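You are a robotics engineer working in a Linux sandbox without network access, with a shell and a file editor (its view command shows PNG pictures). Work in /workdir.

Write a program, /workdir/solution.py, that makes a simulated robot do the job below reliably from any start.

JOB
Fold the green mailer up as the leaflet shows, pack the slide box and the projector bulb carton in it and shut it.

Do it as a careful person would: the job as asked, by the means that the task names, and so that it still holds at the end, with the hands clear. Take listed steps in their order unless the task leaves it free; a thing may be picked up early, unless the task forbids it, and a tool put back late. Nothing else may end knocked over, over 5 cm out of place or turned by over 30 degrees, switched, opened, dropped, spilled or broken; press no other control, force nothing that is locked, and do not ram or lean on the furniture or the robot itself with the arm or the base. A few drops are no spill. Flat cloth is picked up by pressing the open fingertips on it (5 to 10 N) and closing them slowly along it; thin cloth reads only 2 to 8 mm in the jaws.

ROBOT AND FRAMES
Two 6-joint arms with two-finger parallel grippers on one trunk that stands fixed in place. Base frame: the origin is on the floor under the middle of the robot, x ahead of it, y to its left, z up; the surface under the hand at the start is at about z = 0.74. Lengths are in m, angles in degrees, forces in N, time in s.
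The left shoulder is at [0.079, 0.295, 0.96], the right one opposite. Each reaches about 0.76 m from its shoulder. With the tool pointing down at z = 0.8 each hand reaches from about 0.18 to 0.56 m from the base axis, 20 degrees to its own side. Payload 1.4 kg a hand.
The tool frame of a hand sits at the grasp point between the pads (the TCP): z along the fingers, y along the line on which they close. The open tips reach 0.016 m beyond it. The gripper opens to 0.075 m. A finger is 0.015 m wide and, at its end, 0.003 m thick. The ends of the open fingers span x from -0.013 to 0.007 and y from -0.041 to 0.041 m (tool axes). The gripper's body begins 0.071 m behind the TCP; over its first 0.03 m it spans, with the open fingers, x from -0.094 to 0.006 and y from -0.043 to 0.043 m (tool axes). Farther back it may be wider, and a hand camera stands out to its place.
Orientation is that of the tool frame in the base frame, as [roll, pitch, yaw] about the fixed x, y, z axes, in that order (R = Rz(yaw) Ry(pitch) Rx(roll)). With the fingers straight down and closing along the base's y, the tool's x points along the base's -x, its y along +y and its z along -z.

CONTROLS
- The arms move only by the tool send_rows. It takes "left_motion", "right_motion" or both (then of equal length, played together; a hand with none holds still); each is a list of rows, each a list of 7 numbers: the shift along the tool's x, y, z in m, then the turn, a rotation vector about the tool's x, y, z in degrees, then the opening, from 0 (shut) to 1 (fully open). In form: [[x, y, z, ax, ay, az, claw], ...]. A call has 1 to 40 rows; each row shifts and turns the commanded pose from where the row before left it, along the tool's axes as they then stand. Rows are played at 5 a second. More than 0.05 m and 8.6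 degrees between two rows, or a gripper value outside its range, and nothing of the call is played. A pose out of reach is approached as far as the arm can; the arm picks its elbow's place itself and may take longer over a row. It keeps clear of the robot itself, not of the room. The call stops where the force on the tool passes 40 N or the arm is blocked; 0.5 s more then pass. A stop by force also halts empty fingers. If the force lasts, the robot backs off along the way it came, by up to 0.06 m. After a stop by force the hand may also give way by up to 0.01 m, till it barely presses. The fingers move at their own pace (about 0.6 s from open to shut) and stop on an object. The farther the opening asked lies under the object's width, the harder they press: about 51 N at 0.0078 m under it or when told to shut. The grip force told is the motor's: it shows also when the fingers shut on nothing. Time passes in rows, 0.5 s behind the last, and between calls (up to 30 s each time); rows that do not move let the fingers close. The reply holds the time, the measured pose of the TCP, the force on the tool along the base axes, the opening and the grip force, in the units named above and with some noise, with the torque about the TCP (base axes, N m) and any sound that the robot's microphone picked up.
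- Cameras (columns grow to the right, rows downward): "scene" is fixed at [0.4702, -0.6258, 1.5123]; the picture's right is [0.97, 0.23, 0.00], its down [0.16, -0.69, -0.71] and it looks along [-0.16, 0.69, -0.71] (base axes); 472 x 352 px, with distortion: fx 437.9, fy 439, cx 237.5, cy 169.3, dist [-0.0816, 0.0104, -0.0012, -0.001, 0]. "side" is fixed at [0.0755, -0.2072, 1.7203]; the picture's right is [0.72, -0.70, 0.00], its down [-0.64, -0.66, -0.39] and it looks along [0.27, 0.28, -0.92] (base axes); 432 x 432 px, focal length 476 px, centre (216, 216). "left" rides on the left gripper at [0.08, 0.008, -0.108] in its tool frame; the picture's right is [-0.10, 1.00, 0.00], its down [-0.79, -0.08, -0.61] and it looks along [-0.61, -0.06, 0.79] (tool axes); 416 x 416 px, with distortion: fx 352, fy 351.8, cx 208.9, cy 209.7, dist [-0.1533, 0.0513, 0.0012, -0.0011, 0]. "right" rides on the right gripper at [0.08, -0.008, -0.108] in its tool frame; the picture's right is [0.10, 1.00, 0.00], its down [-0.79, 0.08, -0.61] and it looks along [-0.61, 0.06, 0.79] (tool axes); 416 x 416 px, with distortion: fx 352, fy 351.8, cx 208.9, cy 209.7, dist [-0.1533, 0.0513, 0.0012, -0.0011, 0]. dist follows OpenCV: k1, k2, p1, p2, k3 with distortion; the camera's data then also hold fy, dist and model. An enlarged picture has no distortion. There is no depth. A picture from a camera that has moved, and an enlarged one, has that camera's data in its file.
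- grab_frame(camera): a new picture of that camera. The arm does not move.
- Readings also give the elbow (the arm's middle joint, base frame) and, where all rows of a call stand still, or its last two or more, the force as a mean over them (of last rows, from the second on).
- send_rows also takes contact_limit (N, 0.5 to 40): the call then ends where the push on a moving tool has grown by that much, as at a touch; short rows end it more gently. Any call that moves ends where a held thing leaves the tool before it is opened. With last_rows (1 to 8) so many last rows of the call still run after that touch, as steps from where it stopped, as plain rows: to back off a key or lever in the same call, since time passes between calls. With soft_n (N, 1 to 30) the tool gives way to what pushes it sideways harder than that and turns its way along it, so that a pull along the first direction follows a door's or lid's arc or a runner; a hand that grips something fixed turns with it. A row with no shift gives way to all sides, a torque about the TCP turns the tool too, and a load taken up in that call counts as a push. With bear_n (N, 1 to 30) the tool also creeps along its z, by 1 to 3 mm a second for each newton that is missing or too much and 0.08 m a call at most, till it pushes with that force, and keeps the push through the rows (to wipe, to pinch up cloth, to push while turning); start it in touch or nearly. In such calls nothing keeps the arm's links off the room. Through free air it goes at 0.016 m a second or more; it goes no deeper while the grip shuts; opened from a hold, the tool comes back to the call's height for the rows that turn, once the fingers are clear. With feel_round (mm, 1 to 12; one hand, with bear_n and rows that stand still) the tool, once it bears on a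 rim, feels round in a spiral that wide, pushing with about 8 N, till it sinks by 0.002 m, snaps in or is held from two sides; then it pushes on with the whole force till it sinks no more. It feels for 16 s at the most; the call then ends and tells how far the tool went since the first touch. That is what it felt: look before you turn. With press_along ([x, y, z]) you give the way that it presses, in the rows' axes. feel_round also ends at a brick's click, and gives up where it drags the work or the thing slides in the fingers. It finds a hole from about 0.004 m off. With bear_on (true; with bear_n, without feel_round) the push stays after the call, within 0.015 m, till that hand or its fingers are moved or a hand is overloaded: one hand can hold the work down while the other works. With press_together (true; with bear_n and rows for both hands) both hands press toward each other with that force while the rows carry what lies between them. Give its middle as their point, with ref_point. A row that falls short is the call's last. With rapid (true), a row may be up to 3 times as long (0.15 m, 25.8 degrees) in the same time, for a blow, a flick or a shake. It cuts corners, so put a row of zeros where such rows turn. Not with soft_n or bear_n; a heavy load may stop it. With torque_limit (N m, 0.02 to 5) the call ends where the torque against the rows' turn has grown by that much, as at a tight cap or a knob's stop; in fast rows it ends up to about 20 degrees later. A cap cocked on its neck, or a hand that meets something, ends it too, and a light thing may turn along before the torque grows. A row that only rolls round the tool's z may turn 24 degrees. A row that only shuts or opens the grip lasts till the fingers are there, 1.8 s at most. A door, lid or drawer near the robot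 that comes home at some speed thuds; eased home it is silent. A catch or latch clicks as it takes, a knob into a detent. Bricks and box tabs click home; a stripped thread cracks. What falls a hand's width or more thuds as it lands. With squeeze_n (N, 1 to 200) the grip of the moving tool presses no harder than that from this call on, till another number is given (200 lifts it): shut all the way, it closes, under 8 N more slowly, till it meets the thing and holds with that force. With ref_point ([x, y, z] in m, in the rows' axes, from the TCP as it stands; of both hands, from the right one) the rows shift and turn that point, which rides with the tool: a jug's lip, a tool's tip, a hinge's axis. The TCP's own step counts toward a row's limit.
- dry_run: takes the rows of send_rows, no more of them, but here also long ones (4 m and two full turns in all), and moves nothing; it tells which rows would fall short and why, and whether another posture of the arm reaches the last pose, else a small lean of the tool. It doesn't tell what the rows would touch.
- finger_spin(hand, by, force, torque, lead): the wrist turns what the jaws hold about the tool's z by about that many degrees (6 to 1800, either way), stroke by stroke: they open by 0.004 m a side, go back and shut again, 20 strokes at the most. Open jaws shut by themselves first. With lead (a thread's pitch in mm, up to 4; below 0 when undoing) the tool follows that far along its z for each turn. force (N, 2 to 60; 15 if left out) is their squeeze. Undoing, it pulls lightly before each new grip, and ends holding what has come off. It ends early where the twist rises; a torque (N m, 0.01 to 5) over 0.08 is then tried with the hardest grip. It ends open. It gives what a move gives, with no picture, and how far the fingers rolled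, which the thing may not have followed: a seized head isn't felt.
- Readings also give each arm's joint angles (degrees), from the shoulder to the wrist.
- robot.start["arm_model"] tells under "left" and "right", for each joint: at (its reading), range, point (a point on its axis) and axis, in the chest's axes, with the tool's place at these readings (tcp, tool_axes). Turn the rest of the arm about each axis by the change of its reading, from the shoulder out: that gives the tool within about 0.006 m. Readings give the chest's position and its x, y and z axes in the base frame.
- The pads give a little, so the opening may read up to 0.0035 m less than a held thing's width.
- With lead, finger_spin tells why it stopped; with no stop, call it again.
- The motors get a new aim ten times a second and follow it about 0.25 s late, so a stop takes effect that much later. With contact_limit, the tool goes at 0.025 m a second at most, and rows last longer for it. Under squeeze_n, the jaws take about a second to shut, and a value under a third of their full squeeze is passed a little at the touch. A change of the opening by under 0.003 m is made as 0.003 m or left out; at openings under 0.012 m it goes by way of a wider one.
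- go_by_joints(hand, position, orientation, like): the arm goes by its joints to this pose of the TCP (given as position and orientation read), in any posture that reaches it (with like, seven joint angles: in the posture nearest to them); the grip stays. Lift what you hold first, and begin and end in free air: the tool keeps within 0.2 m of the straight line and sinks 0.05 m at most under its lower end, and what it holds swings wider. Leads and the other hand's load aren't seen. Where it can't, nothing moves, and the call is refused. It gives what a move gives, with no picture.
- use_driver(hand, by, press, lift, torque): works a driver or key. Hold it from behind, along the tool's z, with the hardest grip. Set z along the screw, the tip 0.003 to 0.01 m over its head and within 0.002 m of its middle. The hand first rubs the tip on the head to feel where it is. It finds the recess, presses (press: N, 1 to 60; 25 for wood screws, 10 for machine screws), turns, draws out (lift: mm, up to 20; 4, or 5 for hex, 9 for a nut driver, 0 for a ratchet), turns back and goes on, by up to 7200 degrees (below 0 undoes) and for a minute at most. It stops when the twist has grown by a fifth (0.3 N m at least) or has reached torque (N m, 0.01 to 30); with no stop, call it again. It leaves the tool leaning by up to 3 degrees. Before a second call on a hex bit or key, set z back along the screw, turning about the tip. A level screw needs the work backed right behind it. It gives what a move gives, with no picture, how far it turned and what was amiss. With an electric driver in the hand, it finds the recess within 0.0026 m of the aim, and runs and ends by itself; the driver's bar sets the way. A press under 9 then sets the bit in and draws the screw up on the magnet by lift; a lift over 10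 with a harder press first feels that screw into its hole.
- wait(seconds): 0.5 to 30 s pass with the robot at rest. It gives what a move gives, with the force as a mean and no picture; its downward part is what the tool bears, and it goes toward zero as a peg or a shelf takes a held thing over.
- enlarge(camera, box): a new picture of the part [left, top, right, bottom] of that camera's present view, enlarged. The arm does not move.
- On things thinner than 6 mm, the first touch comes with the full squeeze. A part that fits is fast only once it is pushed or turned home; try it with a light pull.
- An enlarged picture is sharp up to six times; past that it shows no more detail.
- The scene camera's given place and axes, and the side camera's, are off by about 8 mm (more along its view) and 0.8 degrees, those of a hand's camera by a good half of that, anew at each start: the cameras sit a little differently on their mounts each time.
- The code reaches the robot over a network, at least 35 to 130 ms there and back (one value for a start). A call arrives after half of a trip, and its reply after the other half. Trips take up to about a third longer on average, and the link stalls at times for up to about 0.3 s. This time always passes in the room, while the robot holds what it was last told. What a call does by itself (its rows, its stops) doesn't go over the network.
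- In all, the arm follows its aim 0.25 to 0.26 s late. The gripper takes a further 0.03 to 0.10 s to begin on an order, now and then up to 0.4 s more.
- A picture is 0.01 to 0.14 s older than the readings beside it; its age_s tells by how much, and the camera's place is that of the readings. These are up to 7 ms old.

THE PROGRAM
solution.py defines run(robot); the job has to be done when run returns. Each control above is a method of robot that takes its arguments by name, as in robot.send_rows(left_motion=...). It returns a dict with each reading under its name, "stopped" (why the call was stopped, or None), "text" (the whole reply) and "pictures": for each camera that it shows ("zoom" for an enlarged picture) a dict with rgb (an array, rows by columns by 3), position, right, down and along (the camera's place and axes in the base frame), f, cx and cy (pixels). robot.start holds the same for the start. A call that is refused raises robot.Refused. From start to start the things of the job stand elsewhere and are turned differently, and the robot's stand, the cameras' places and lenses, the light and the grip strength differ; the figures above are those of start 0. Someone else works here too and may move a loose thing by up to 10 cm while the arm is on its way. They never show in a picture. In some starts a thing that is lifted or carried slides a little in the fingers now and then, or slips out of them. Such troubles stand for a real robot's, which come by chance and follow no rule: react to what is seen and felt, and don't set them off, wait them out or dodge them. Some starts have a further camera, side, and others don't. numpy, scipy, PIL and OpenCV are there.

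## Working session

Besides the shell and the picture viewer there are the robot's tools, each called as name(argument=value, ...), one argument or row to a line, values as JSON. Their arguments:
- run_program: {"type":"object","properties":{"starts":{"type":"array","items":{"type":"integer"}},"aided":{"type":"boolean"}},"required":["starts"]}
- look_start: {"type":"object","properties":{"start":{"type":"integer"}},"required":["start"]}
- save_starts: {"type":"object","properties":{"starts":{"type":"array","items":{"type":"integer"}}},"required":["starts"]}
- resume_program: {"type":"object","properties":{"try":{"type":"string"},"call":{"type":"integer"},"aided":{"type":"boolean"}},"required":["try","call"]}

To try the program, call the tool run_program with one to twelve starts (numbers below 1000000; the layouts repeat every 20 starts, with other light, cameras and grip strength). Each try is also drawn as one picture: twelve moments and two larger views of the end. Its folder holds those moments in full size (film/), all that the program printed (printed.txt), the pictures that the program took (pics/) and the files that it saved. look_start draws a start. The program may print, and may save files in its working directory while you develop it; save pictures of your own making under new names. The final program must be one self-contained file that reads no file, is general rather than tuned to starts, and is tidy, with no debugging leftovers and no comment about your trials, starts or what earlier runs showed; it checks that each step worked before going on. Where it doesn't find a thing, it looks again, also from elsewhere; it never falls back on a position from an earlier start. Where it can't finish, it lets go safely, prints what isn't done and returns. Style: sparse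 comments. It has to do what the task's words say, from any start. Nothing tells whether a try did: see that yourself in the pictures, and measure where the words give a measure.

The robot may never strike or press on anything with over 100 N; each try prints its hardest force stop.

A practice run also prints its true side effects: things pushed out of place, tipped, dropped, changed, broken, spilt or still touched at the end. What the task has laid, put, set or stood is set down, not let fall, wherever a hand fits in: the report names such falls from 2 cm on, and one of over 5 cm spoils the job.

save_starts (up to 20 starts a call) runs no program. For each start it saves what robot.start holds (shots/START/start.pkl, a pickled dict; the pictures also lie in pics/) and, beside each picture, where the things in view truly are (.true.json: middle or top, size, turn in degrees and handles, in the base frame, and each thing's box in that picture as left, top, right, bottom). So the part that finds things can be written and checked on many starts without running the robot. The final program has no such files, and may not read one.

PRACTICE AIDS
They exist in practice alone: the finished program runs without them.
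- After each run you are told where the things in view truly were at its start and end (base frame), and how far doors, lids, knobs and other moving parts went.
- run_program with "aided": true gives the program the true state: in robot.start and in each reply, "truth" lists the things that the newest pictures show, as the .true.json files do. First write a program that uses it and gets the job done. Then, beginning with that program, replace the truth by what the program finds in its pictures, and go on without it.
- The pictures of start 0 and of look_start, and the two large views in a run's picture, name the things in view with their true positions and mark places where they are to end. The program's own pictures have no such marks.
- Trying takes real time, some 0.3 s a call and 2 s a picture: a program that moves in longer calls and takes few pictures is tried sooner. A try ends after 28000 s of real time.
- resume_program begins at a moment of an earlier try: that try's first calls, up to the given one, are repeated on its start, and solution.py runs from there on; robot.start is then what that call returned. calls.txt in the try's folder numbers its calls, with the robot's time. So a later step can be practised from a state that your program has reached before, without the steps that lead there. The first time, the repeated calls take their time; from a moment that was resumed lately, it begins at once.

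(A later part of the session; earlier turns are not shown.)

run_program(
  starts=[6,19,3,5,11,12,13,14],
  aided=true,
)

```text
start 6: the program ran to its end; ended at 434 s after 291 calls; force stops 1, the hardest at 40 N; side effects: none; picture: runs/124_start6/film.png
truly, at the start (base frame, m): green mailer middle [0.283, 0.184, 0.741], turned -124.0 degrees; slide box middle [0.484, 0.311, 0.749], turned 95.0 degrees; green mailer inside top [0.287, 0.181, 0.743], turned -124.0 degrees; projector bulb carton middle [0.302, -0.078, 0.749], turned -52.0 degrees; green mailer right back ear middle [0.295, 0.053, 0.741], turned to 0.0 degrees (shut 90.0, open 0.0); green mailer right wall top middle [0.199, 0.058, 0.741], turned to -0.0 degrees (shut 90.0, open 0.0); green mailer right inner wall middle [0.179, 0.029, 0.741], turned to -0.0 degrees (shut 90.0, open 0.0); green mailer right outer wall middle [0.219, 0.087, 0.741], turned to -0.0 degrees (shut 90.0, open 0.0); green mailer right lid wing middle [0.368, 0.012, 0.741], turned to 0.0 degrees (shut 90.0, open 0.0); green mailer back wall middle [0.353, 0.137, 0.741], turned to -0.0 degrees (shut 90.0, open 0.0); green mailer left front ear middle [0.272, 0.315, 0.741], turned to -0.0 degrees (shut 90.0, open 0.0); green mailer lid middle [0.422, 0.091, 0.741], turned to -0.0 degrees (shut 90.0, open 0.0); green mailer left inner wall middle [0.387, 0.339, 0.741], turned to -0.0 degrees (shut 90.0, open 0.0); green mailer left wall top middle [0.368, 0.31, 0.741], turned to -0.0 degrees (shut 90.0, open 0.0); green mailer right front ear middle [0.158, 0.144, 0.741], turned to -0.0 degrees (shut 90.0, open 0.0); green mailer left outer wall middle [0.348, 0.28, 0.741], turned to -0.0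 degrees (shut 90.0, open 0.0)
truly, at the end (base frame, m): green mailer middle [0.275, 0.098, 0.742], turned -74.0 degrees; slide box middle [0.473, 0.304, 0.749], turned 177.0 degrees; green mailer inside top [0.278, 0.099, 0.743], turned -74.0 degrees; projector bulb carton middle [0.459, -0.276, 0.749], turned 0.0 degrees; cartridge fuse middle [0.319, -0.38, 0.761], turned -90.0 degrees; main plug middle [0.39, -0.38, 0.772], turned -90.0 degrees; cartridge fuse middle [0.271, -0.38, 0.761], turned -90.0 degrees; fuse parts board middle [0.3, -0.38, 0.752], turned -90.0 degrees; knurled panel nut middle [0.21, -0.409, 0.755], turned -90.0 degrees; knurled panel nut middle [0.21, -0.351, 0.755], turned -90.0 degrees; green mailer left inner wall middle [0.225, 0.278, 0.742], turned to 0.2 degrees (shut 90.0, open 0.0); green mailer left wall top middle [0.234, 0.244, 0.742], turned to 0.2 degrees (shut 90.0, open 0.0); green mailer left lid wing middle [0.406, 0.233, 0.77], turned to 0.9 degrees (shut 90.0, open 0.0); green mailer left back ear middle [0.325, 0.218, 0.752], turned to 8.0 degrees (shut 90.0, open 0.0); fuse panel middle [0.375, -0.63, 0.763], turned -90.0 degrees; panel cover middle [0.208, -0.63, 0.751], turned -90.0 degrees
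truly, parts that move: green mailer right back ear turns from 90 (shut) to 0 (open) degrees: 0 at the start, 0 to 10.8 on the way, 1.2 at the end; green mailer right wall top turns from 90 (shut) to 0 (open) degrees: -0 at the start, -0.4 to 1.3 on the way, 0.8 at the end; green mailer right inner wall turns from 90 (shut) to 0 (open) degrees: -0 at the start, -0 to 1.1 on the way, 0.4 at the end; green mailer right outer wall turns from 90 (shut) to 0 (open) degrees: -0 at the start, -2.3 to 12.7 on the way, -0 at the end; green mailer right lid wing turns from 90 (shut) to 0 (open) degrees: 0 at the start, 0 to 0.3 on the way, 0.3 at the end; green mailer back wall turns from 90 (shut) to 0 (open) degrees: -0 at the start, -0 to 41.1 on the way, 14.1 at the end; green mailer left front ear turns from 90 (shut) to 0 (open) degrees: -0 at the start, -0 to 0.7 on the way, 0.6 at the end; green mailer lid turns from 90 (shut) to 0 (open) degrees: -0 at the start, -3.2 to 0.3 on the way, -0.2 at the end

start 19: the program ran to its end; ended at 893 s after 618 calls; force stops 0; side effects: ml box lid is still touched; ml box left dust is still touched; picture: runs/124_start19/film.png
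truly, at the start (base frame, m): green mailer middle [0.247, -0.025, 0.741], turned -65.0 degrees; slide box middle [0.377, 0.215, 0.749], turned -173.0 degrees; green mailer inside top [0.251, -0.024, 0.743], turned -65.0 degrees; projector bulb carton middle [0.482, -0.277, 0.749], turned -90.0 degrees; cartridge fuse middle [0.319, -0.53, 0.761], turned -90.0 degrees; main plug middle [0.39, -0.53, 0.772], turned -90.0 degrees; cartridge fuse middle [0.271, -0.53, 0.761], turned -90.0 degrees; fuse parts board middle [0.3, -0.53, 0.752], turned -90.0 degrees; green mailer left back ear middle [0.279, 0.103, 0.741], turned to 0.0 degrees (shut 90.0, open 0.0); green mailer left lid wing middle [0.358, 0.131, 0.741], turned to 0.0 degrees (shut 90.0, open 0.0); knurled panel nut middle [0.21, -0.559, 0.755], turned -90.0 degrees; knurled panel nut middle [0.21, -0.501, 0.755], turned -90.0 degrees; green mailer back wall middle [0.324, 0.01, 0.741], turned to -0.0 degrees (shut 90.0, open 0.0); green mailer lid middle [0.398, 0.045, 0.741], turned to -0.0 degrees (shut 90.0, open 0.0); green mailer left outer wall middle [0.199, 0.08, 0.741], turned to -0.0 degrees (shut 90.0, open 0.0); green mailer left wall top middle [0.184, 0.113, 0.741], turned to -0.0 degrees (shut 90.0, open 0.0)
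truly, at the end (base frame, m): green mailer middle [0.511, -0.149, 0.745], turned -20.0 degrees; slide box middle [0.507, -0.128, 0.758], turned 160.0 degrees; green mailer inside top [0.512, -0.146, 0.747], turned -20.0 degrees; projector bulb carton middle [0.403, 0.013, 0.749], turned 95.0 degrees; green mailer left lid wing middle [0.433, -0.085, 0.862], turned to 3.0 degrees (shut 90.0, open 0.0); green mailer left wall top middle [0.434, -0.126, 0.81], turned to 87.9 degrees (shut 90.0, open 0.0); green mailer left outer wall middle [0.432, -0.123, 0.778], turned to 89.6 degrees (shut 90.0, open 0.0); green mailer lid middle [0.523, -0.117, 0.863], turned to 7.7 degrees (shut 90.0, open 0.0); green mailer tuck flap middle [0.517, -0.134, 0.939], turned to -0.3 degrees (shut 90.0, open 0.0); green mailer back wall middle [0.528, -0.104, 0.782], turned to 90.9 degrees (shut 90.0, open 0.0); green mailer front wall middle [0.492, -0.2, 0.774], turned to 90.0 degrees (shut 90.0, open 0.0); green mailer right lid wing middle [0.613, -0.15, 0.863], turned to -1.3 degrees (shut 90.0, open 0.0); green mailer right wall top middle [0.585, -0.182, 0.811], turned to 84.5 degrees (shut 90.0, open 0.0); green mailer right inner wall middle [0.582, -0.178, 0.779], turned to 94.8 degrees (shut 90.0, open 0.0); green mailer right outer wall middle [0.589, -0.181, 0.778], turned to 89.6 degrees (shut 90.0, open 0.0); mailer leaflet middle [0.695, 0.033, 0.873], turned -88.0 degrees
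truly, parts that move: green mailer left back ear turns from 90 (shut) to 0 (open) degrees: 0 at the start, -15.3 to 172 on the way, 89.5 at the end; green mailer left lid wing turns from 90 (shut) to 0 (open) degrees: 0 at the start, -4.1 to 10.1 on the way, 3 at the end; green mailer back wall turns from 90 (shut) to 0 (open) degrees: -0 at the start, -0 to 102.6 on the way, 90.9 at the end; green mailer lid turns from 90 (shut) to 0 (open) degrees: -0 at the start, -4 to 7.7 on the way, 7.7 at the end; green mailer left outer wall turns from 90 (shut) to 0 (open) degrees: -0 at the start, -0.2 to 90.5 on the way, 89.6 at the end; green mailer left wall top turns from 90 (shut) to 0 (open) degrees: -0 at the start, -0 to 99 on the way, 87.9 at the end; green mailer right inner wall turns from 90 (shut) to 0 (open) degrees: -0 at the start, -0 to 110 on the way, 94.8 at the end; green mailer right wall top turns from 90 (shut) to 0 (open) degrees: -0 at the start, -0.7 to 89.9 on the way, 84.5 at the end

start 3: the program ran to its end; ended at 852 s after 570 calls; force stops 0; side effects: none; picture: runs/124_start3/film.png
truly, at the start (base frame, m): green mailer middle [0.31, -0.07, 0.741], turned -66.0 degrees; slide box middle [0.501, 0.238, 0.749], turned 115.0 degrees; green mailer inside top [0.313, -0.069, 0.743], turned -66.0 degrees; projector bulb carton middle [0.541, -0.211, 0.749], turned 42.0 degrees; knurled panel nut middle [0.31, -0.501, 0.755], turned -90.0 degrees; worn impeller middle [0.32, 0.51, 0.753], turned -90.0 degrees; knurled panel nut middle [0.31, -0.559, 0.755], turned -90.0 degrees; cartridge fuse middle [0.371, -0.53, 0.761], turned -90.0 degrees; cartridge fuse middle [0.419, -0.53, 0.761], turned -90.0 degrees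; fuse parts board middle [0.4, -0.53, 0.752], turned -90.0 degrees; pump housing middle [0.434, 0.692, 0.869], turned -90.0 degrees; main plug middle [0.49, -0.53, 0.772], turned -90.0 degrees; scrap tray middle [0.5, 0.465, 0.754], turned -90.0 degrees; pump gasket middle [0.425, 0.7, 0.841], turned -90.0 degrees; pump motor middle [0.425, 0.7, 0.828], turned -90.0 degrees; green mailer right inner wall middle [0.385, -0.241, 0.741], turned to -0.0 degrees (shut 90.0, open 0.0)
truly, at the end (base frame, m): green mailer middle [0.365, -0.001, 0.741], turned -91.0 degrees; slide box middle [0.367, -0.001, 0.752], turned 91.0 degrees; green mailer inside top [0.369, -0.001, 0.743], turned -91.0 degrees; projector bulb carton middle [0.368, 0.002, 0.771], turned 89.0 degrees; green mailer lid middle [0.366, -0.001, 0.804], turned to 91.5 degrees (shut 90.0, open 0.0); green mailer left wall top middle [0.367, 0.079, 0.806], turned to 92.8 degrees (shut 90.0, open 0.0); green mailer front wall middle [0.313, 0.0, 0.774], turned to 89.2 degrees (shut 90.0, open 0.0); green mailer tuck flap middle [0.316, 0.0, 0.773], turned to 88.1 degrees (shut 90.0, open 0.0); green mailer left lid wing middle [0.368, 0.068, 0.781], turned to 98.0 degrees (shut 90.0, open 0.0); green mailer right wall top middle [0.364, -0.081, 0.807], turned to 82.5 degrees (shut 90.0, open 0.0); green mailer left front ear middle [0.338, 0.08, 0.773], turned to 89.5 degrees (shut 90.0, open 0.0); green mailer left inner wall middle [0.367, 0.075, 0.775], turned to 86.5 degrees (shut 90.0, open 0.0); green mailer left outer wall middle [0.367, 0.083, 0.774], turned to 89.6 degrees (shut 90.0, open 0.0); green mailer right lid wing middle [0.366, -0.07, 0.781], turned to 97.2 degrees (shut 90.0, open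 0.0); green mailer back wall middle [0.416, -0.002, 0.774], turned to 91.1 degrees (shut 90.0, open 0.0); green mailer right inner wall middle [0.364, -0.077, 0.776], turned to 96.8 degrees (shut 90.0, open 0.0)
truly, parts that move: green mailer right inner wall turns from 90 (shut) to 0 (open) degrees: -0 at the start, -0 to 109.8 on the way, 96.8 at the end; green mailer right front ear turns from 90 (shut) to 0 (open) degrees: -0 at the start, -17.1 to 172 on the way, 89.5 at the end; green mailer right wall top turns from 90 (shut) to 0 (open) degrees: -0 at the start, -1.1 to 91.2 on the way, 82.5 at the end; green mailer back wall turns from 90 (shut) to 0 (open) degrees: -0 at the start, -0 to 101.7 on the way, 91.1 at the end; green mailer left back ear turns from 90 (shut) to 0 (open) degrees: 0 at the start, -15.1 to 172 on the way, 89.4 at the end; green mailer lid turns from 90 (shut) to 0 (open) degrees: -0 at the start, -11.4 to 91.5 on the way, 91.5 at the end; green mailer right back ear turns from 90 (shut) to 0 (open) degrees: 0 at the start, -14.1 to 167.8 on the way, 89.4 at the end; green mailer left outer wall turns from 90 (shut) to 0 (open) degrees: -0 at the start, -0.3 to 90.5 on the way, 89.6 at the end

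start 5: the program ran to its end; ended at 865 s after 583 calls; force stops 0; side effects: none; picture: runs/124_start5/film.png
truly, at the start (base frame, m): green mailer middle [0.377, 0.095, 0.741], turned -79.0 degrees; slide box middle [0.543, 0.329, 0.749], turned -109.0 degrees; green mailer inside top [0.381, 0.096, 0.743], turned -79.0 degrees; projector bulb carton middle [0.558, -0.146, 0.749], turned 4.0 degrees; knurled panel nut middle [0.31, -0.401, 0.755], turned -90.0 degrees; knurled panel nut middle [0.31, -0.459, 0.755], turned -90.0 degrees; cartridge fuse middle [0.371, -0.43, 0.761], turned -90.0 degrees; cartridge fuse middle [0.419, -0.43, 0.761], turned -90.0 degrees; fuse parts board middle [0.4, -0.43, 0.752], turned -90.0 degrees; main plug middle [0.49, -0.43, 0.772], turned -90.0 degrees; worn impeller middle [0.32, 0.61, 0.753], turned -90.0 degrees; panel cover middle [0.308, -0.68, 0.751], turned -90.0 degrees; green mailer left inner wall middle [0.342, 0.279, 0.741], turned to -0.0 degrees (shut 90.0, open 0.0); pump strainer middle [0.425, 0.8, 0.904], turned -90.0 degrees; pump housing middle [0.434, 0.792, 0.869], turned -90.0 degrees; scrap tray middle [0.5, 0.565, 0.754], turned -90.0 degrees
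truly, at the end (base frame, m): green mailer middle [0.357, 0.011, 0.741], turned -88.0 degrees; slide box middle [0.359, 0.014, 0.752], turned 92.0 degrees; green mailer inside top [0.361, 0.011, 0.743], turned -88.0 degrees; projector bulb carton middle [0.36, 0.015, 0.771], turned 94.0 degrees; green mailer lid middle [0.357, 0.011, 0.804], turned to 91.5 degrees (shut 90.0, open 0.0); green mailer left wall top middle [0.354, 0.091, 0.807], turned to 86.3 degrees (shut 90.0, open 0.0); green mailer front wall middle [0.305, 0.009, 0.774], turned to 89.2 degrees (shut 90.0, open 0.0); green mailer tuck flap middle [0.308, 0.009, 0.773], turned to 88.1 degrees (shut 90.0, open 0.0); green mailer left lid wing middle [0.356, 0.08, 0.781], turned to 97.4 degrees (shut 90.0, open 0.0); green mailer right wall top middle [0.36, -0.07, 0.807], turned to 89.0 degrees (shut 90.0, open 0.0); green mailer left front ear middle [0.325, 0.09, 0.773], turned to 89.5 degrees (shut 90.0, open 0.0); green mailer left inner wall middle [0.354, 0.087, 0.775], turned to 93.1 degrees (shut 90.0, open 0.0); green mailer left outer wall middle [0.354, 0.094, 0.774], turned to 89.6 degrees (shut 90.0, open 0.0); green mailer right lid wing middle [0.361, -0.058, 0.781], turned to 96.8 degrees (shut 90.0, open 0.0); green mailer back wall middle [0.408, 0.013, 0.774], turned to 91.2 degrees (shut 90.0, open 0.0); green mailer right front ear middle [0.331, -0.071, 0.773], turned to 89.5 degrees (shut 90.0, open 0.0)
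truly, parts that move: green mailer left inner wall turns from 90 (shut) to 0 (open) degrees: -0 at the start, -0 to 107.3 on the way, 93.1 at the end; green mailer left wall top turns from 90 (shut) to 0 (open) degrees: -0 at the start, -0.1 to 99.1 on the way, 86.3 at the end; green mailer left outer wall turns from 90 (shut) to 0 (open) degrees: -0 at the start, -0.1 to 90.5 on the way, 89.6 at the end; green mailer left front ear turns from 90 (shut) to 0 (open) degrees: -0 at the start, -13.8 to 172 on the way, 89.5 at the end; green mailer back wall turns from 90 (shut) to 0 (open) degrees: -0 at the start, -0 to 101.3 on the way, 91.2 at the end; green mailer right back ear turns from 90 (shut) to 0 (open) degrees: 0 at the start, -14.1 to 169.3 on the way, 89.4 at the end; green mailer left back ear turns from 90 (shut) to 0 (open) degrees: 0 at the start, -15.1 to 172 on the way, 89.5 at the end; green mailer front wall turns from 90 (shut) to 0 (open) degrees: 0 at the start, 0 to 143.1 on the way, 89.2 at the end

start 11: the program ran to its end; ended at 200 s after 193 calls; force stops 0; side effects: none; picture: runs/124_start11/film.png
truly, at the start (base frame, m): green mailer middle [0.34, -0.076, 0.741], turned -68.0 degrees; slide box middle [0.517, 0.194, 0.749], turned 38.0 degrees; green mailer inside top [0.344, -0.074, 0.743], turned -68.0 degrees; projector bulb carton middle [0.588, -0.203, 0.749], turned -11.0 degrees; steel wing nut middle [0.394, 0.646, 0.917], turned -90.0 degrees; knurled panel nut middle [0.31, -0.559, 0.755], turned -90.0 degrees; knurled panel nut middle [0.31, -0.501, 0.755], turned -90.0 degrees; cartridge fuse middle [0.371, -0.53, 0.761], turned -90.0 degrees; worn impeller middle [0.32, 0.51, 0.753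], turned -90.0 degrees; cartridge fuse middle [0.419, -0.53, 0.761], turned -90.0 degrees; pump strainer middle [0.425, 0.7, 0.904], turned -90.0 degrees; pump housing middle [0.434, 0.692, 0.869], turned -90.0 degrees; fuse parts board middle [0.4, -0.53, 0.752], turned -90.0 degrees; pump gasket middle [0.425, 0.7, 0.841], turned -90.0 degrees; steel wing nut middle [0.487, 0.7, 0.917], turned -90.0 degrees; scrap tray middle [0.5, 0.465, 0.754], turned -90.0 degrees
truly, at the end (base frame, m): green mailer middle [0.308, 0.0, 0.742], turned -90.0 degrees; slide box middle [0.464, 0.301, 0.749], turned 1.0 degrees; green mailer inside top [0.312, 0.0, 0.743], turned -90.0 degrees; projector bulb carton middle [0.399, 0.197, 0.749], turned 89.0 degrees; knurled panel nut middle [0.31, -0.501, 0.755], turned -90.0 degrees; worn impeller middle [0.32, 0.51, 0.753], turned -90.0 degrees; steel wing nut middle [0.394, 0.646, 0.917], turned -90.0 degrees; cartridge fuse middle [0.371, -0.53, 0.761], turned -90.0 degrees; knurled panel nut middle [0.31, -0.559, 0.755], turned -90.0 degrees; cartridge fuse middle [0.419, -0.53, 0.761], turned -90.0 degrees; fuse parts board middle [0.4, -0.53, 0.752], turned -90.0 degrees; main plug middle [0.49, -0.53, 0.772], turned -90.0 degrees; scrap tray middle [0.5, 0.465, 0.754], turned -90.0 degrees; pump strainer middle [0.425, 0.7, 0.904], turned -90.0 degrees; green mailer right inner wall middle [0.309, -0.187, 0.742], turned to 0.3 degrees (shut 90.0, open 0.0); pump housing middle [0.434, 0.692, 0.869], turned -90.0 degrees
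truly, parts that move: green mailer right inner wall turns from 90 (shut) to 0 (open) degrees: -0 at the start, -0 to 0.3 on the way, 0.3 at the end; green mailer right front ear turns from 90 (shut) to 0 (open) degrees: -0 at the start, -0 to 0.1 on the way, 0.1 at the end; green mailer back wall turns from 90 (shut) to 0 (open) degrees: -0 at the start, -0 to -0 on the way, -0 at the end; green mailer left back ear turns from 90 (shut) to 0 (open) degrees: 0 at the start, 0 to 0.2 on the way, 0.1 at the end; green mailer left outer wall turns from 90 (shut) to 0 (open) degrees: -0 at the start, -0.1 to -0 on the way, -0 at the end; green mailer lid turns from 90 (shut) to 0 (open) degrees: -0 at the start, -0 to -0 on the way, 0 at the end; green mailer right back ear turns from 90 (shut) to 0 (open) degrees: 0 at the start, 0 to 0.1 on the way, 0.1 at the end; green mailer left lid wing turns from 90 (shut) to 0 (open) degrees: 0 at the start, 0 to 0.1 on the way, 0.1 at the end

start 12: the program ran to its end; ended at 840 s after 588 calls; force stops 0; side effects: none; picture: runs/124_start12/film.png
truly, at the start (base frame, m): green mailer middle [0.323, 0.011, 0.741], turned -102.0 degrees; slide box middle [0.522, 0.168, 0.749], turned -6.0 degrees; green mailer inside top [0.327, 0.01, 0.743], turned -102.0 degrees; projector bulb carton middle [0.497, -0.241, 0.749], turned 120.0 degrees; pump housing middle [0.384, 0.692, 0.869], turned -90.0 degrees; worn impeller middle [0.27, 0.51, 0.753], turned -90.0 degrees; green mailer right back ear middle [0.382, -0.106, 0.741], turned to 0.0 degrees (shut 90.0, open 0.0); pump gasket middle [0.375, 0.7, 0.841], turned -90.0 degrees; green mailer right wall top middle [0.291, -0.137, 0.741],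 turned to -0.0 degrees (shut 90.0, open 0.0); green mailer right inner wall middle [0.284, -0.171, 0.741], turned to -0.0 degrees (shut 90.0, open 0.0); green mailer right outer wall middle [0.298, -0.102, 0.741], turned to -0.0 degrees (shut 90.0, open 0.0); scrap tray middle [0.45, 0.465, 0.754], turned -90.0 degrees; green mailer right lid wing middle [0.465, -0.117, 0.741], turned to 0.0 degrees (shut 90.0, open 0.0); pump motor middle [0.375, 0.7, 0.828], turned -90.0 degrees; green mailer back wall middle [0.405, -0.006, 0.741], turned to -0.0 degrees (shut 90.0, open 0.0); green mailer right front ear middle [0.221, -0.072, 0.741], turned to -0.0 degrees (shut 90.0, open 0.0)
truly, at the end (base frame, m): green mailer middle [0.377, 0.003, 0.741], turned -91.0 degrees; slide box middle [0.382, 0.007, 0.752], turned -90.0 degrees; green mailer inside top [0.381, 0.003, 0.743], turned -91.0 degrees; projector bulb carton middle [0.378, 0.008, 0.771], turned -88.0 degrees; green mailer lid middle [0.377, 0.003, 0.804], turned to 91.5 degrees (shut 90.0, open 0.0); green mailer front wall middle [0.325, 0.004, 0.774], turned to 89.2 degrees (shut 90.0, open 0.0); green mailer tuck flap middle [0.328, 0.004, 0.773], turned to 88.1 degrees (shut 90.0, open 0.0); green mailer left wall top middle [0.378, 0.084, 0.806], turned to 93.3 degrees (shut 90.0, open 0.0); green mailer right wall top middle [0.376, -0.077, 0.807], turned to 80.2 degrees (shut 90.0, open 0.0); green mailer left lid wing middle [0.38, 0.072, 0.781], turned to 97.5 degrees (shut 90.0, open 0.0); green mailer left front ear middle [0.349, 0.084, 0.773], turned to 89.5 degrees (shut 90.0, open 0.0); green mailer left inner wall middle [0.378, 0.08, 0.774], turned to 86.1 degrees (shut 90.0, open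 0.0); green mailer right lid wing middle [0.378, -0.066, 0.781], turned to 96.8 degrees (shut 90.0, open 0.0); green mailer left outer wall middle [0.378, 0.087, 0.774], turned to 89.6 degrees (shut 90.0, open 0.0); green mailer back wall middle [0.428, 0.003, 0.774], turned to 91.2 degrees (shut 90.0, open 0.0); green mailer right front ear middle [0.346, -0.076, 0.773], turned to 89.5 degrees (shut 90.0, open 0.0)
truly, parts that move: green mailer right back ear turns from 90 (shut) to 0 (open) degrees: 0 at the start, -14.2 to 172 on the way, 89.5 at the end; green mailer right wall top turns from 90 (shut) to 0 (open) degrees: -0 at the start, -1 to 90.8 on the way, 80.2 at the end; green mailer right inner wall turns from 90 (shut) to 0 (open) degrees: -0 at the start, -0 to 109.8 on the way, 99 at the end; green mailer right outer wall turns from 90 (shut) to 0 (open) degrees: -0 at the start, -2.9 to 90.7 on the way, 89.7 at the end; green mailer right lid wing turns from 90 (shut) to 0 (open) degrees: 0 at the start, -1.1 to 172 on the way, 96.8 at the end; green mailer back wall turns from 90 (shut) to 0 (open) degrees: -0 at the start, -0 to 101.2 on the way, 91.2 at the end; green mailer right front ear turns from 90 (shut) to 0 (open) degrees: -0 at the start, -17.5 to 172 on the way, 89.5 at the end; green mailer left inner wall turns from 90 (shut) to 0 (open) degrees: -0 at the start, -0 to 110.5 on the way, 86.1 at the end

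start 13: the program ran to its end; ended at 880 s after 600 calls; force stops 0; side effects: none; picture: runs/124_start13/film.png
truly, at the start (base frame, m): green mailer middle [0.3, 0.042, 0.741], turned -92.0 degrees; slide box middle [0.473, 0.268, 0.749], turned 179.0 degrees; green mailer inside top [0.304, 0.041, 0.743], turned -92.0 degrees; projector bulb carton middle [0.524, -0.243, 0.749], turned 118.0 degrees; green mailer right wall top middle [0.294, -0.11, 0.741], turned to -0.0 degrees (shut 90.0, open 0.0); green mailer right outer wall middle [0.295, -0.074, 0.741], turned to -0.0 degrees (shut 90.0, open 0.0); green mailer right inner wall middle [0.293, -0.145, 0.741], turned to -0.0 degrees (shut 90.0, open 0.0); worn impeller middle [0.27, 0.61, 0.753], turned -90.0 degrees; green mailer right back ear middle [0.378, -0.064, 0.741], turned to 0.0 degrees (shut 90.0, open 0.0); green mailer right front ear middle [0.213, -0.058, 0.741], turned to -0.0 degrees (shut 90.0, open 0.0); scrap tray middle [0.45, 0.565, 0.754], turned -90.0 degrees; green mailer right lid wing middle [0.462, -0.061, 0.741], turned to 0.0 degrees (shut 90.0, open 0.0); green mailer back wall middle [0.384, 0.038, 0.741], turned to -0.0 degrees (shut 90.0, open 0.0); green mailer front wall middle [0.216, 0.045, 0.741], turned to 0.0 degrees (shut 90.0, open 0.0); green mailer lid middle [0.466, 0.035, 0.741], turned to -0.0 degrees (shut 90.0, open 0.0); pump motor middle [0.375, 0.8, 0.828], turned -90.0 degrees
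truly, at the end (base frame, m): green mailer middle [0.363, 0.006, 0.741], turned -91.0 degrees; slide box middle [0.363, 0.007, 0.752], turned 90.0 degrees; green mailer inside top [0.367, 0.006, 0.743], turned -91.0 degrees; projector bulb carton middle [0.367, 0.003, 0.771], turned -89.0 degrees; green mailer lid middle [0.363, 0.006, 0.804], turned to 91.5 degrees (shut 90.0, open 0.0); green mailer left wall top middle [0.364, 0.087, 0.807], turned to 86.8 degrees (shut 90.0, open 0.0); green mailer front wall middle [0.311, 0.007, 0.774], turned to 89.2 degrees (shut 90.0, open 0.0); green mailer tuck flap middle [0.314, 0.007, 0.773], turned to 88.1 degrees (shut 90.0, open 0.0); green mailer left lid wing middle [0.366, 0.075, 0.781], turned to 97.4 degrees (shut 90.0, open 0.0); green mailer right wall top middle [0.362, -0.074, 0.807], turned to 84.4 degrees (shut 90.0, open 0.0); green mailer left front ear middle [0.335, 0.087, 0.773], turned to 89.4 degrees (shut 90.0, open 0.0); green mailer left inner wall middle [0.364, 0.083, 0.775], turned to 92.5 degrees (shut 90.0, open 0.0); green mailer left outer wall middle [0.364, 0.09, 0.774], turned to 89.6 degrees (shut 90.0, open 0.0); green mailer right lid wing middle [0.364, -0.063, 0.781], turned to 97.2 degrees (shut 90.0, open 0.0); green mailer back wall middle [0.414, 0.006, 0.774], turned to 91.1 degrees (shut 90.0, open 0.0); green mailer left back ear middle [0.392, 0.086, 0.772], turned to 89.5 degrees (shut 90.0, open 0.0)
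truly, parts that move: green mailer right wall top turns from 90 (shut) to 0 (open) degrees: -0 at the start, -1 to 88.2 on the way, 84.4 at the end; green mailer right outer wall turns from 90 (shut) to 0 (open) degrees: -0 at the start, -0.5 to 90.6 on the way, 89.6 at the end; green mailer right inner wall turns from 90 (shut) to 0 (open) degrees: -0 at the start, -0 to 109.7 on the way, 94.1 at the end; green mailer right back ear turns from 90 (shut) to 0 (open) degrees: 0 at the start, -14.2 to 172 on the way, 89.5 at the end; green mailer right front ear turns from 90 (shut) to 0 (open) degrees: -0 at the start, -19.3 to 172 on the way, 89.5 at the end; green mailer right lid wing turns from 90 (shut) to 0 (open) degrees: 0 at the start, -0.4 to 172 on the way, 97.2 at the end; green mailer back wall turns from 90 (shut) to 0 (open) degrees: -0 at the start, -0 to 101 on the way, 91.1 at the end; green mailer front wall turns from 90 (shut) to 0 (open) degrees: 0 at the start, 0 to 145.1 on the way, 89.2 at the end

start 14: the program ran to its end; ended at 797 s after 571 calls; force stops 0; side effects: none; picture: runs/124_start14/film.png
truly, at the start (base frame, m): green mailer middle [0.294, 0.06, 0.741], turned -89.0 degrees; slide box middle [0.56, 0.434, 0.749], turned 132.0 degrees; green mailer inside top [0.298, 0.06, 0.743], turned -89.0 degrees; projector bulb carton middle [0.462, -0.129, 0.749], turned -60.0 degrees; green mailer right outer wall middle [0.296, -0.056, 0.741], turned to -0.0 degrees (shut 90.0, open 0.0); green mailer left wall top middle [0.291, 0.212, 0.741], turned to -0.0 degrees (shut 90.0, open 0.0); green mailer left inner wall middle [0.29, 0.247, 0.741], turned to -0.0 degrees (shut 90.0, open 0.0); green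 mailer right front ear middle [0.213, -0.044, 0.741], turned to -0.0 degrees (shut 90.0, open 0.0); green mailer left outer wall middle [0.292, 0.176, 0.741], turned to -0.0 degrees (shut 90.0, open 0.0); green mailer left back ear middle [0.374, 0.164, 0.741], turned to 0.0 degrees (shut 90.0, open 0.0); green mailer right wall top middle [0.297, -0.092, 0.741], turned to -0.0 degrees (shut 90.0, open 0.0); green mailer front wall middle [0.21, 0.058, 0.741], turned to 0.0 degrees (shut 90.0, open 0.0); green mailer right back ear middle [0.379, -0.041, 0.741], turned to 0.0 degrees (shut 90.0, open 0.0); green mailer right inner wall middle [0.298, -0.127, 0.741], turned to -0.0 degrees (shut 90.0, open 0.0); green mailer back wall middle [0.378, 0.062, 0.741], turned to -0.0 degrees (shut 90.0, open 0.0); green mailer left front ear middle [0.209, 0.161, 0.741], turned to -0.0 degrees (shut 90.0, open 0.0)
truly, at the end (base frame, m): green mailer middle [0.358, 0.003, 0.741], turned -91.0 degrees; slide box middle [0.36, 0.003, 0.752], turned -91.0 degrees; green mailer inside top [0.362, 0.003, 0.743], turned -91.0 degrees; projector bulb carton middle [0.36, 0.003, 0.771], turned 89.0 degrees; green mailer lid middle [0.359, 0.003, 0.804], turned to 91.5 degrees (shut 90.0, open 0.0); green mailer left wall top middle [0.359, 0.083, 0.807], turned to 83.3 degrees (shut 90.0, open 0.0); green mailer front wall middle [0.306, 0.003, 0.774], turned to 89.2 degrees (shut 90.0, open 0.0); green mailer tuck flap middle [0.309, 0.003, 0.773], turned to 88.1 degrees (shut 90.0, open 0.0); green mailer left lid wing middle [0.361, 0.072, 0.781], turned to 97.1 degrees (shut 90.0, open 0.0); green mailer right wall top middle [0.358, -0.078, 0.807], turned to 86.6 degrees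 (shut 90.0, open 0.0); green mailer left front ear middle [0.33, 0.083, 0.773], turned to 89.5 degrees (shut 90.0, open 0.0); green mailer left inner wall middle [0.359, 0.079, 0.776], turned to 96.0 degrees (shut 90.0, open 0.0); green mailer left outer wall middle [0.359, 0.086, 0.774], turned to 89.6 degrees (shut 90.0, open 0.0); green mailer right lid wing middle [0.359, -0.067, 0.781], turned to 96.7 degrees (shut 90.0, open 0.0); green mailer back wall middle [0.409, 0.002, 0.774], turned to 91.2 degrees (shut 90.0, open 0.0); green mailer left back ear middle [0.387, 0.083, 0.772], turned to 89.5 degrees (shut 90.0, open 0.0)
truly, parts that move: green mailer right outer wall turns from 90 (shut) to 0 (open) degrees: -0 at the start, -2.4 to 90.7 on the way, 89.6 at the end; green mailer left wall top turns from 90 (shut) to 0 (open) degrees: -0 at the start, -0.1 to 99.1 on the way, 83.3 at the end; green mailer left inner wall turns from 90 (shut) to 0 (open) degrees: -0 at the start, -0 to 109.3 on the way, 96 at the end; green mailer right front ear turns from 90 (shut) to 0 (open) degrees: -0 at the start, -17.3 to 172 on the way, 89.4 at the end; green mailer left outer wall turns from 90 (shut) to 0 (open) degrees: -0 at the start, -1.7 to 90.5 on the way, 89.6 at the end; green mailer left back ear turns from 90 (shut) to 0 (open) degrees: 0 at the start, -15.5 to 169.1 on the way, 89.5 at the end; green mailer right wall top turns from 90 (shut) to 0 (open) degrees: -0 at the start, -1 to 91.3 on the way, 86.6 at the end; green mailer front wall turns from 90 (shut) to 0 (open) degrees: 0 at the start, 0 to 144.4 on the way, 89.2 at the end
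```

```bash
cd /workdir; ls; wc -l src/*.py; cat b.sh; cat st.sh; cat lg.sh; cat ed.py
```

```text
b.sh
cal1.py
cal2.py
cal3.py
clr.py
col.py
d1.py
d10.py
d11.py
d12.py
d13.py
d14.py
d15.py
d2.py
d3.py
d4.py
d5.py
d6.py
d7.py
d8.py
d9.py
dev.py
dry1.py
dry2.py
dry3.py
dry4.py
ed.py
exp.py
exp_roll.py
fake.py
fr1.py
fr2.py
g1.py
lay.py
lg.sh
lib.py
mont.py
opt.py
p1.py
p10.py
p11.py
p12.py
p13.py
p14.py
p2.py
p3.py
p4.py
p5.py
p6.py
p7.py
p8.py
p9.py
pics
plot.py
pre.py
q1.py
q2.py
q3.py
q4.py
q5.py
runs
shots
show.sh
solution.py
src
st.sh
start0
sv.py
t1.py
v
    23 src/aid.py
   174 src/arms.py
   111 src/base.py
    20 src/cam0.py
    72 src/ctl0.py
   149 src/devkit.py
   124 src/devkit_old.py
    85 src/eyes.py
   778 src/job.py
   155 src/job_old1.py
   606 src/job_old2.py
   694 src/job_old3.py
    45 src/model.py
    60 src/room.py
   230 src/sight.py
    27 src/tools.py
  3353 total
#!/bin/bash
# b.sh [last stage]
cat src/base.py src/model.py src/arms.py src/tools.py src/room.py src/sight.py src/eyes.py src/job.py src/devkit.py exp.py > solution.py
echo "LAST = '$1'" >> solution.py
python3 -m pyflakes solution.py 2>/dev/null | head; python3 -c "import ast;ast.parse(open('solution.py').read())"
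#!/bin/bash
# st.sh run n : how each ended
for d in runs/$1_start*; do echo "#### ${d##*_} $(grep '==' $d/log.txt | tail -1) $(grep -i error $d/printed.txt | tail -1 | cut -c1-150)"; grep -v '^==\|^end' $d/log.txt | tail -${2:-1} | cut -c1-200; done
#!/bin/bash
# lg.sh run from_stage [to_stage] : part of each log
for d in runs/$1_start*; do echo "#### ${d##*_}"; awk -v a="$2" -v b="$3" 'BEGIN{p=(a=="")} p{print} $1=="=="&&$2==a{p=1} $1=="=="&&$2==b{exit}' $d/log.txt | cut -c1-170; done
def sub(f,a,b,n=1):
    f='src/'+f+'.py'; s=open(f).read(); assert s.count(a)>=1,(f,a); assert n==0 or s.count(a)==1,('many',f,a); open(f,'w').write(s.replace(a,b))
def method(f,name,new,indent='    '):
    import re
    f='src/'+f+'.py'; s=open(f).read()
    m=re.search(rf'^{indent}def {name}\(.*?(?=^{indent}[^\s]|^[^\s]|\Z)',s,re.S|re.M); assert m,name
    tail='\n\n' if indent else '\n\n\n'
    open(f,'w').write(s[:m.start()]+(new.strip('\n')+tail if new else '')+s[m.end():])
```

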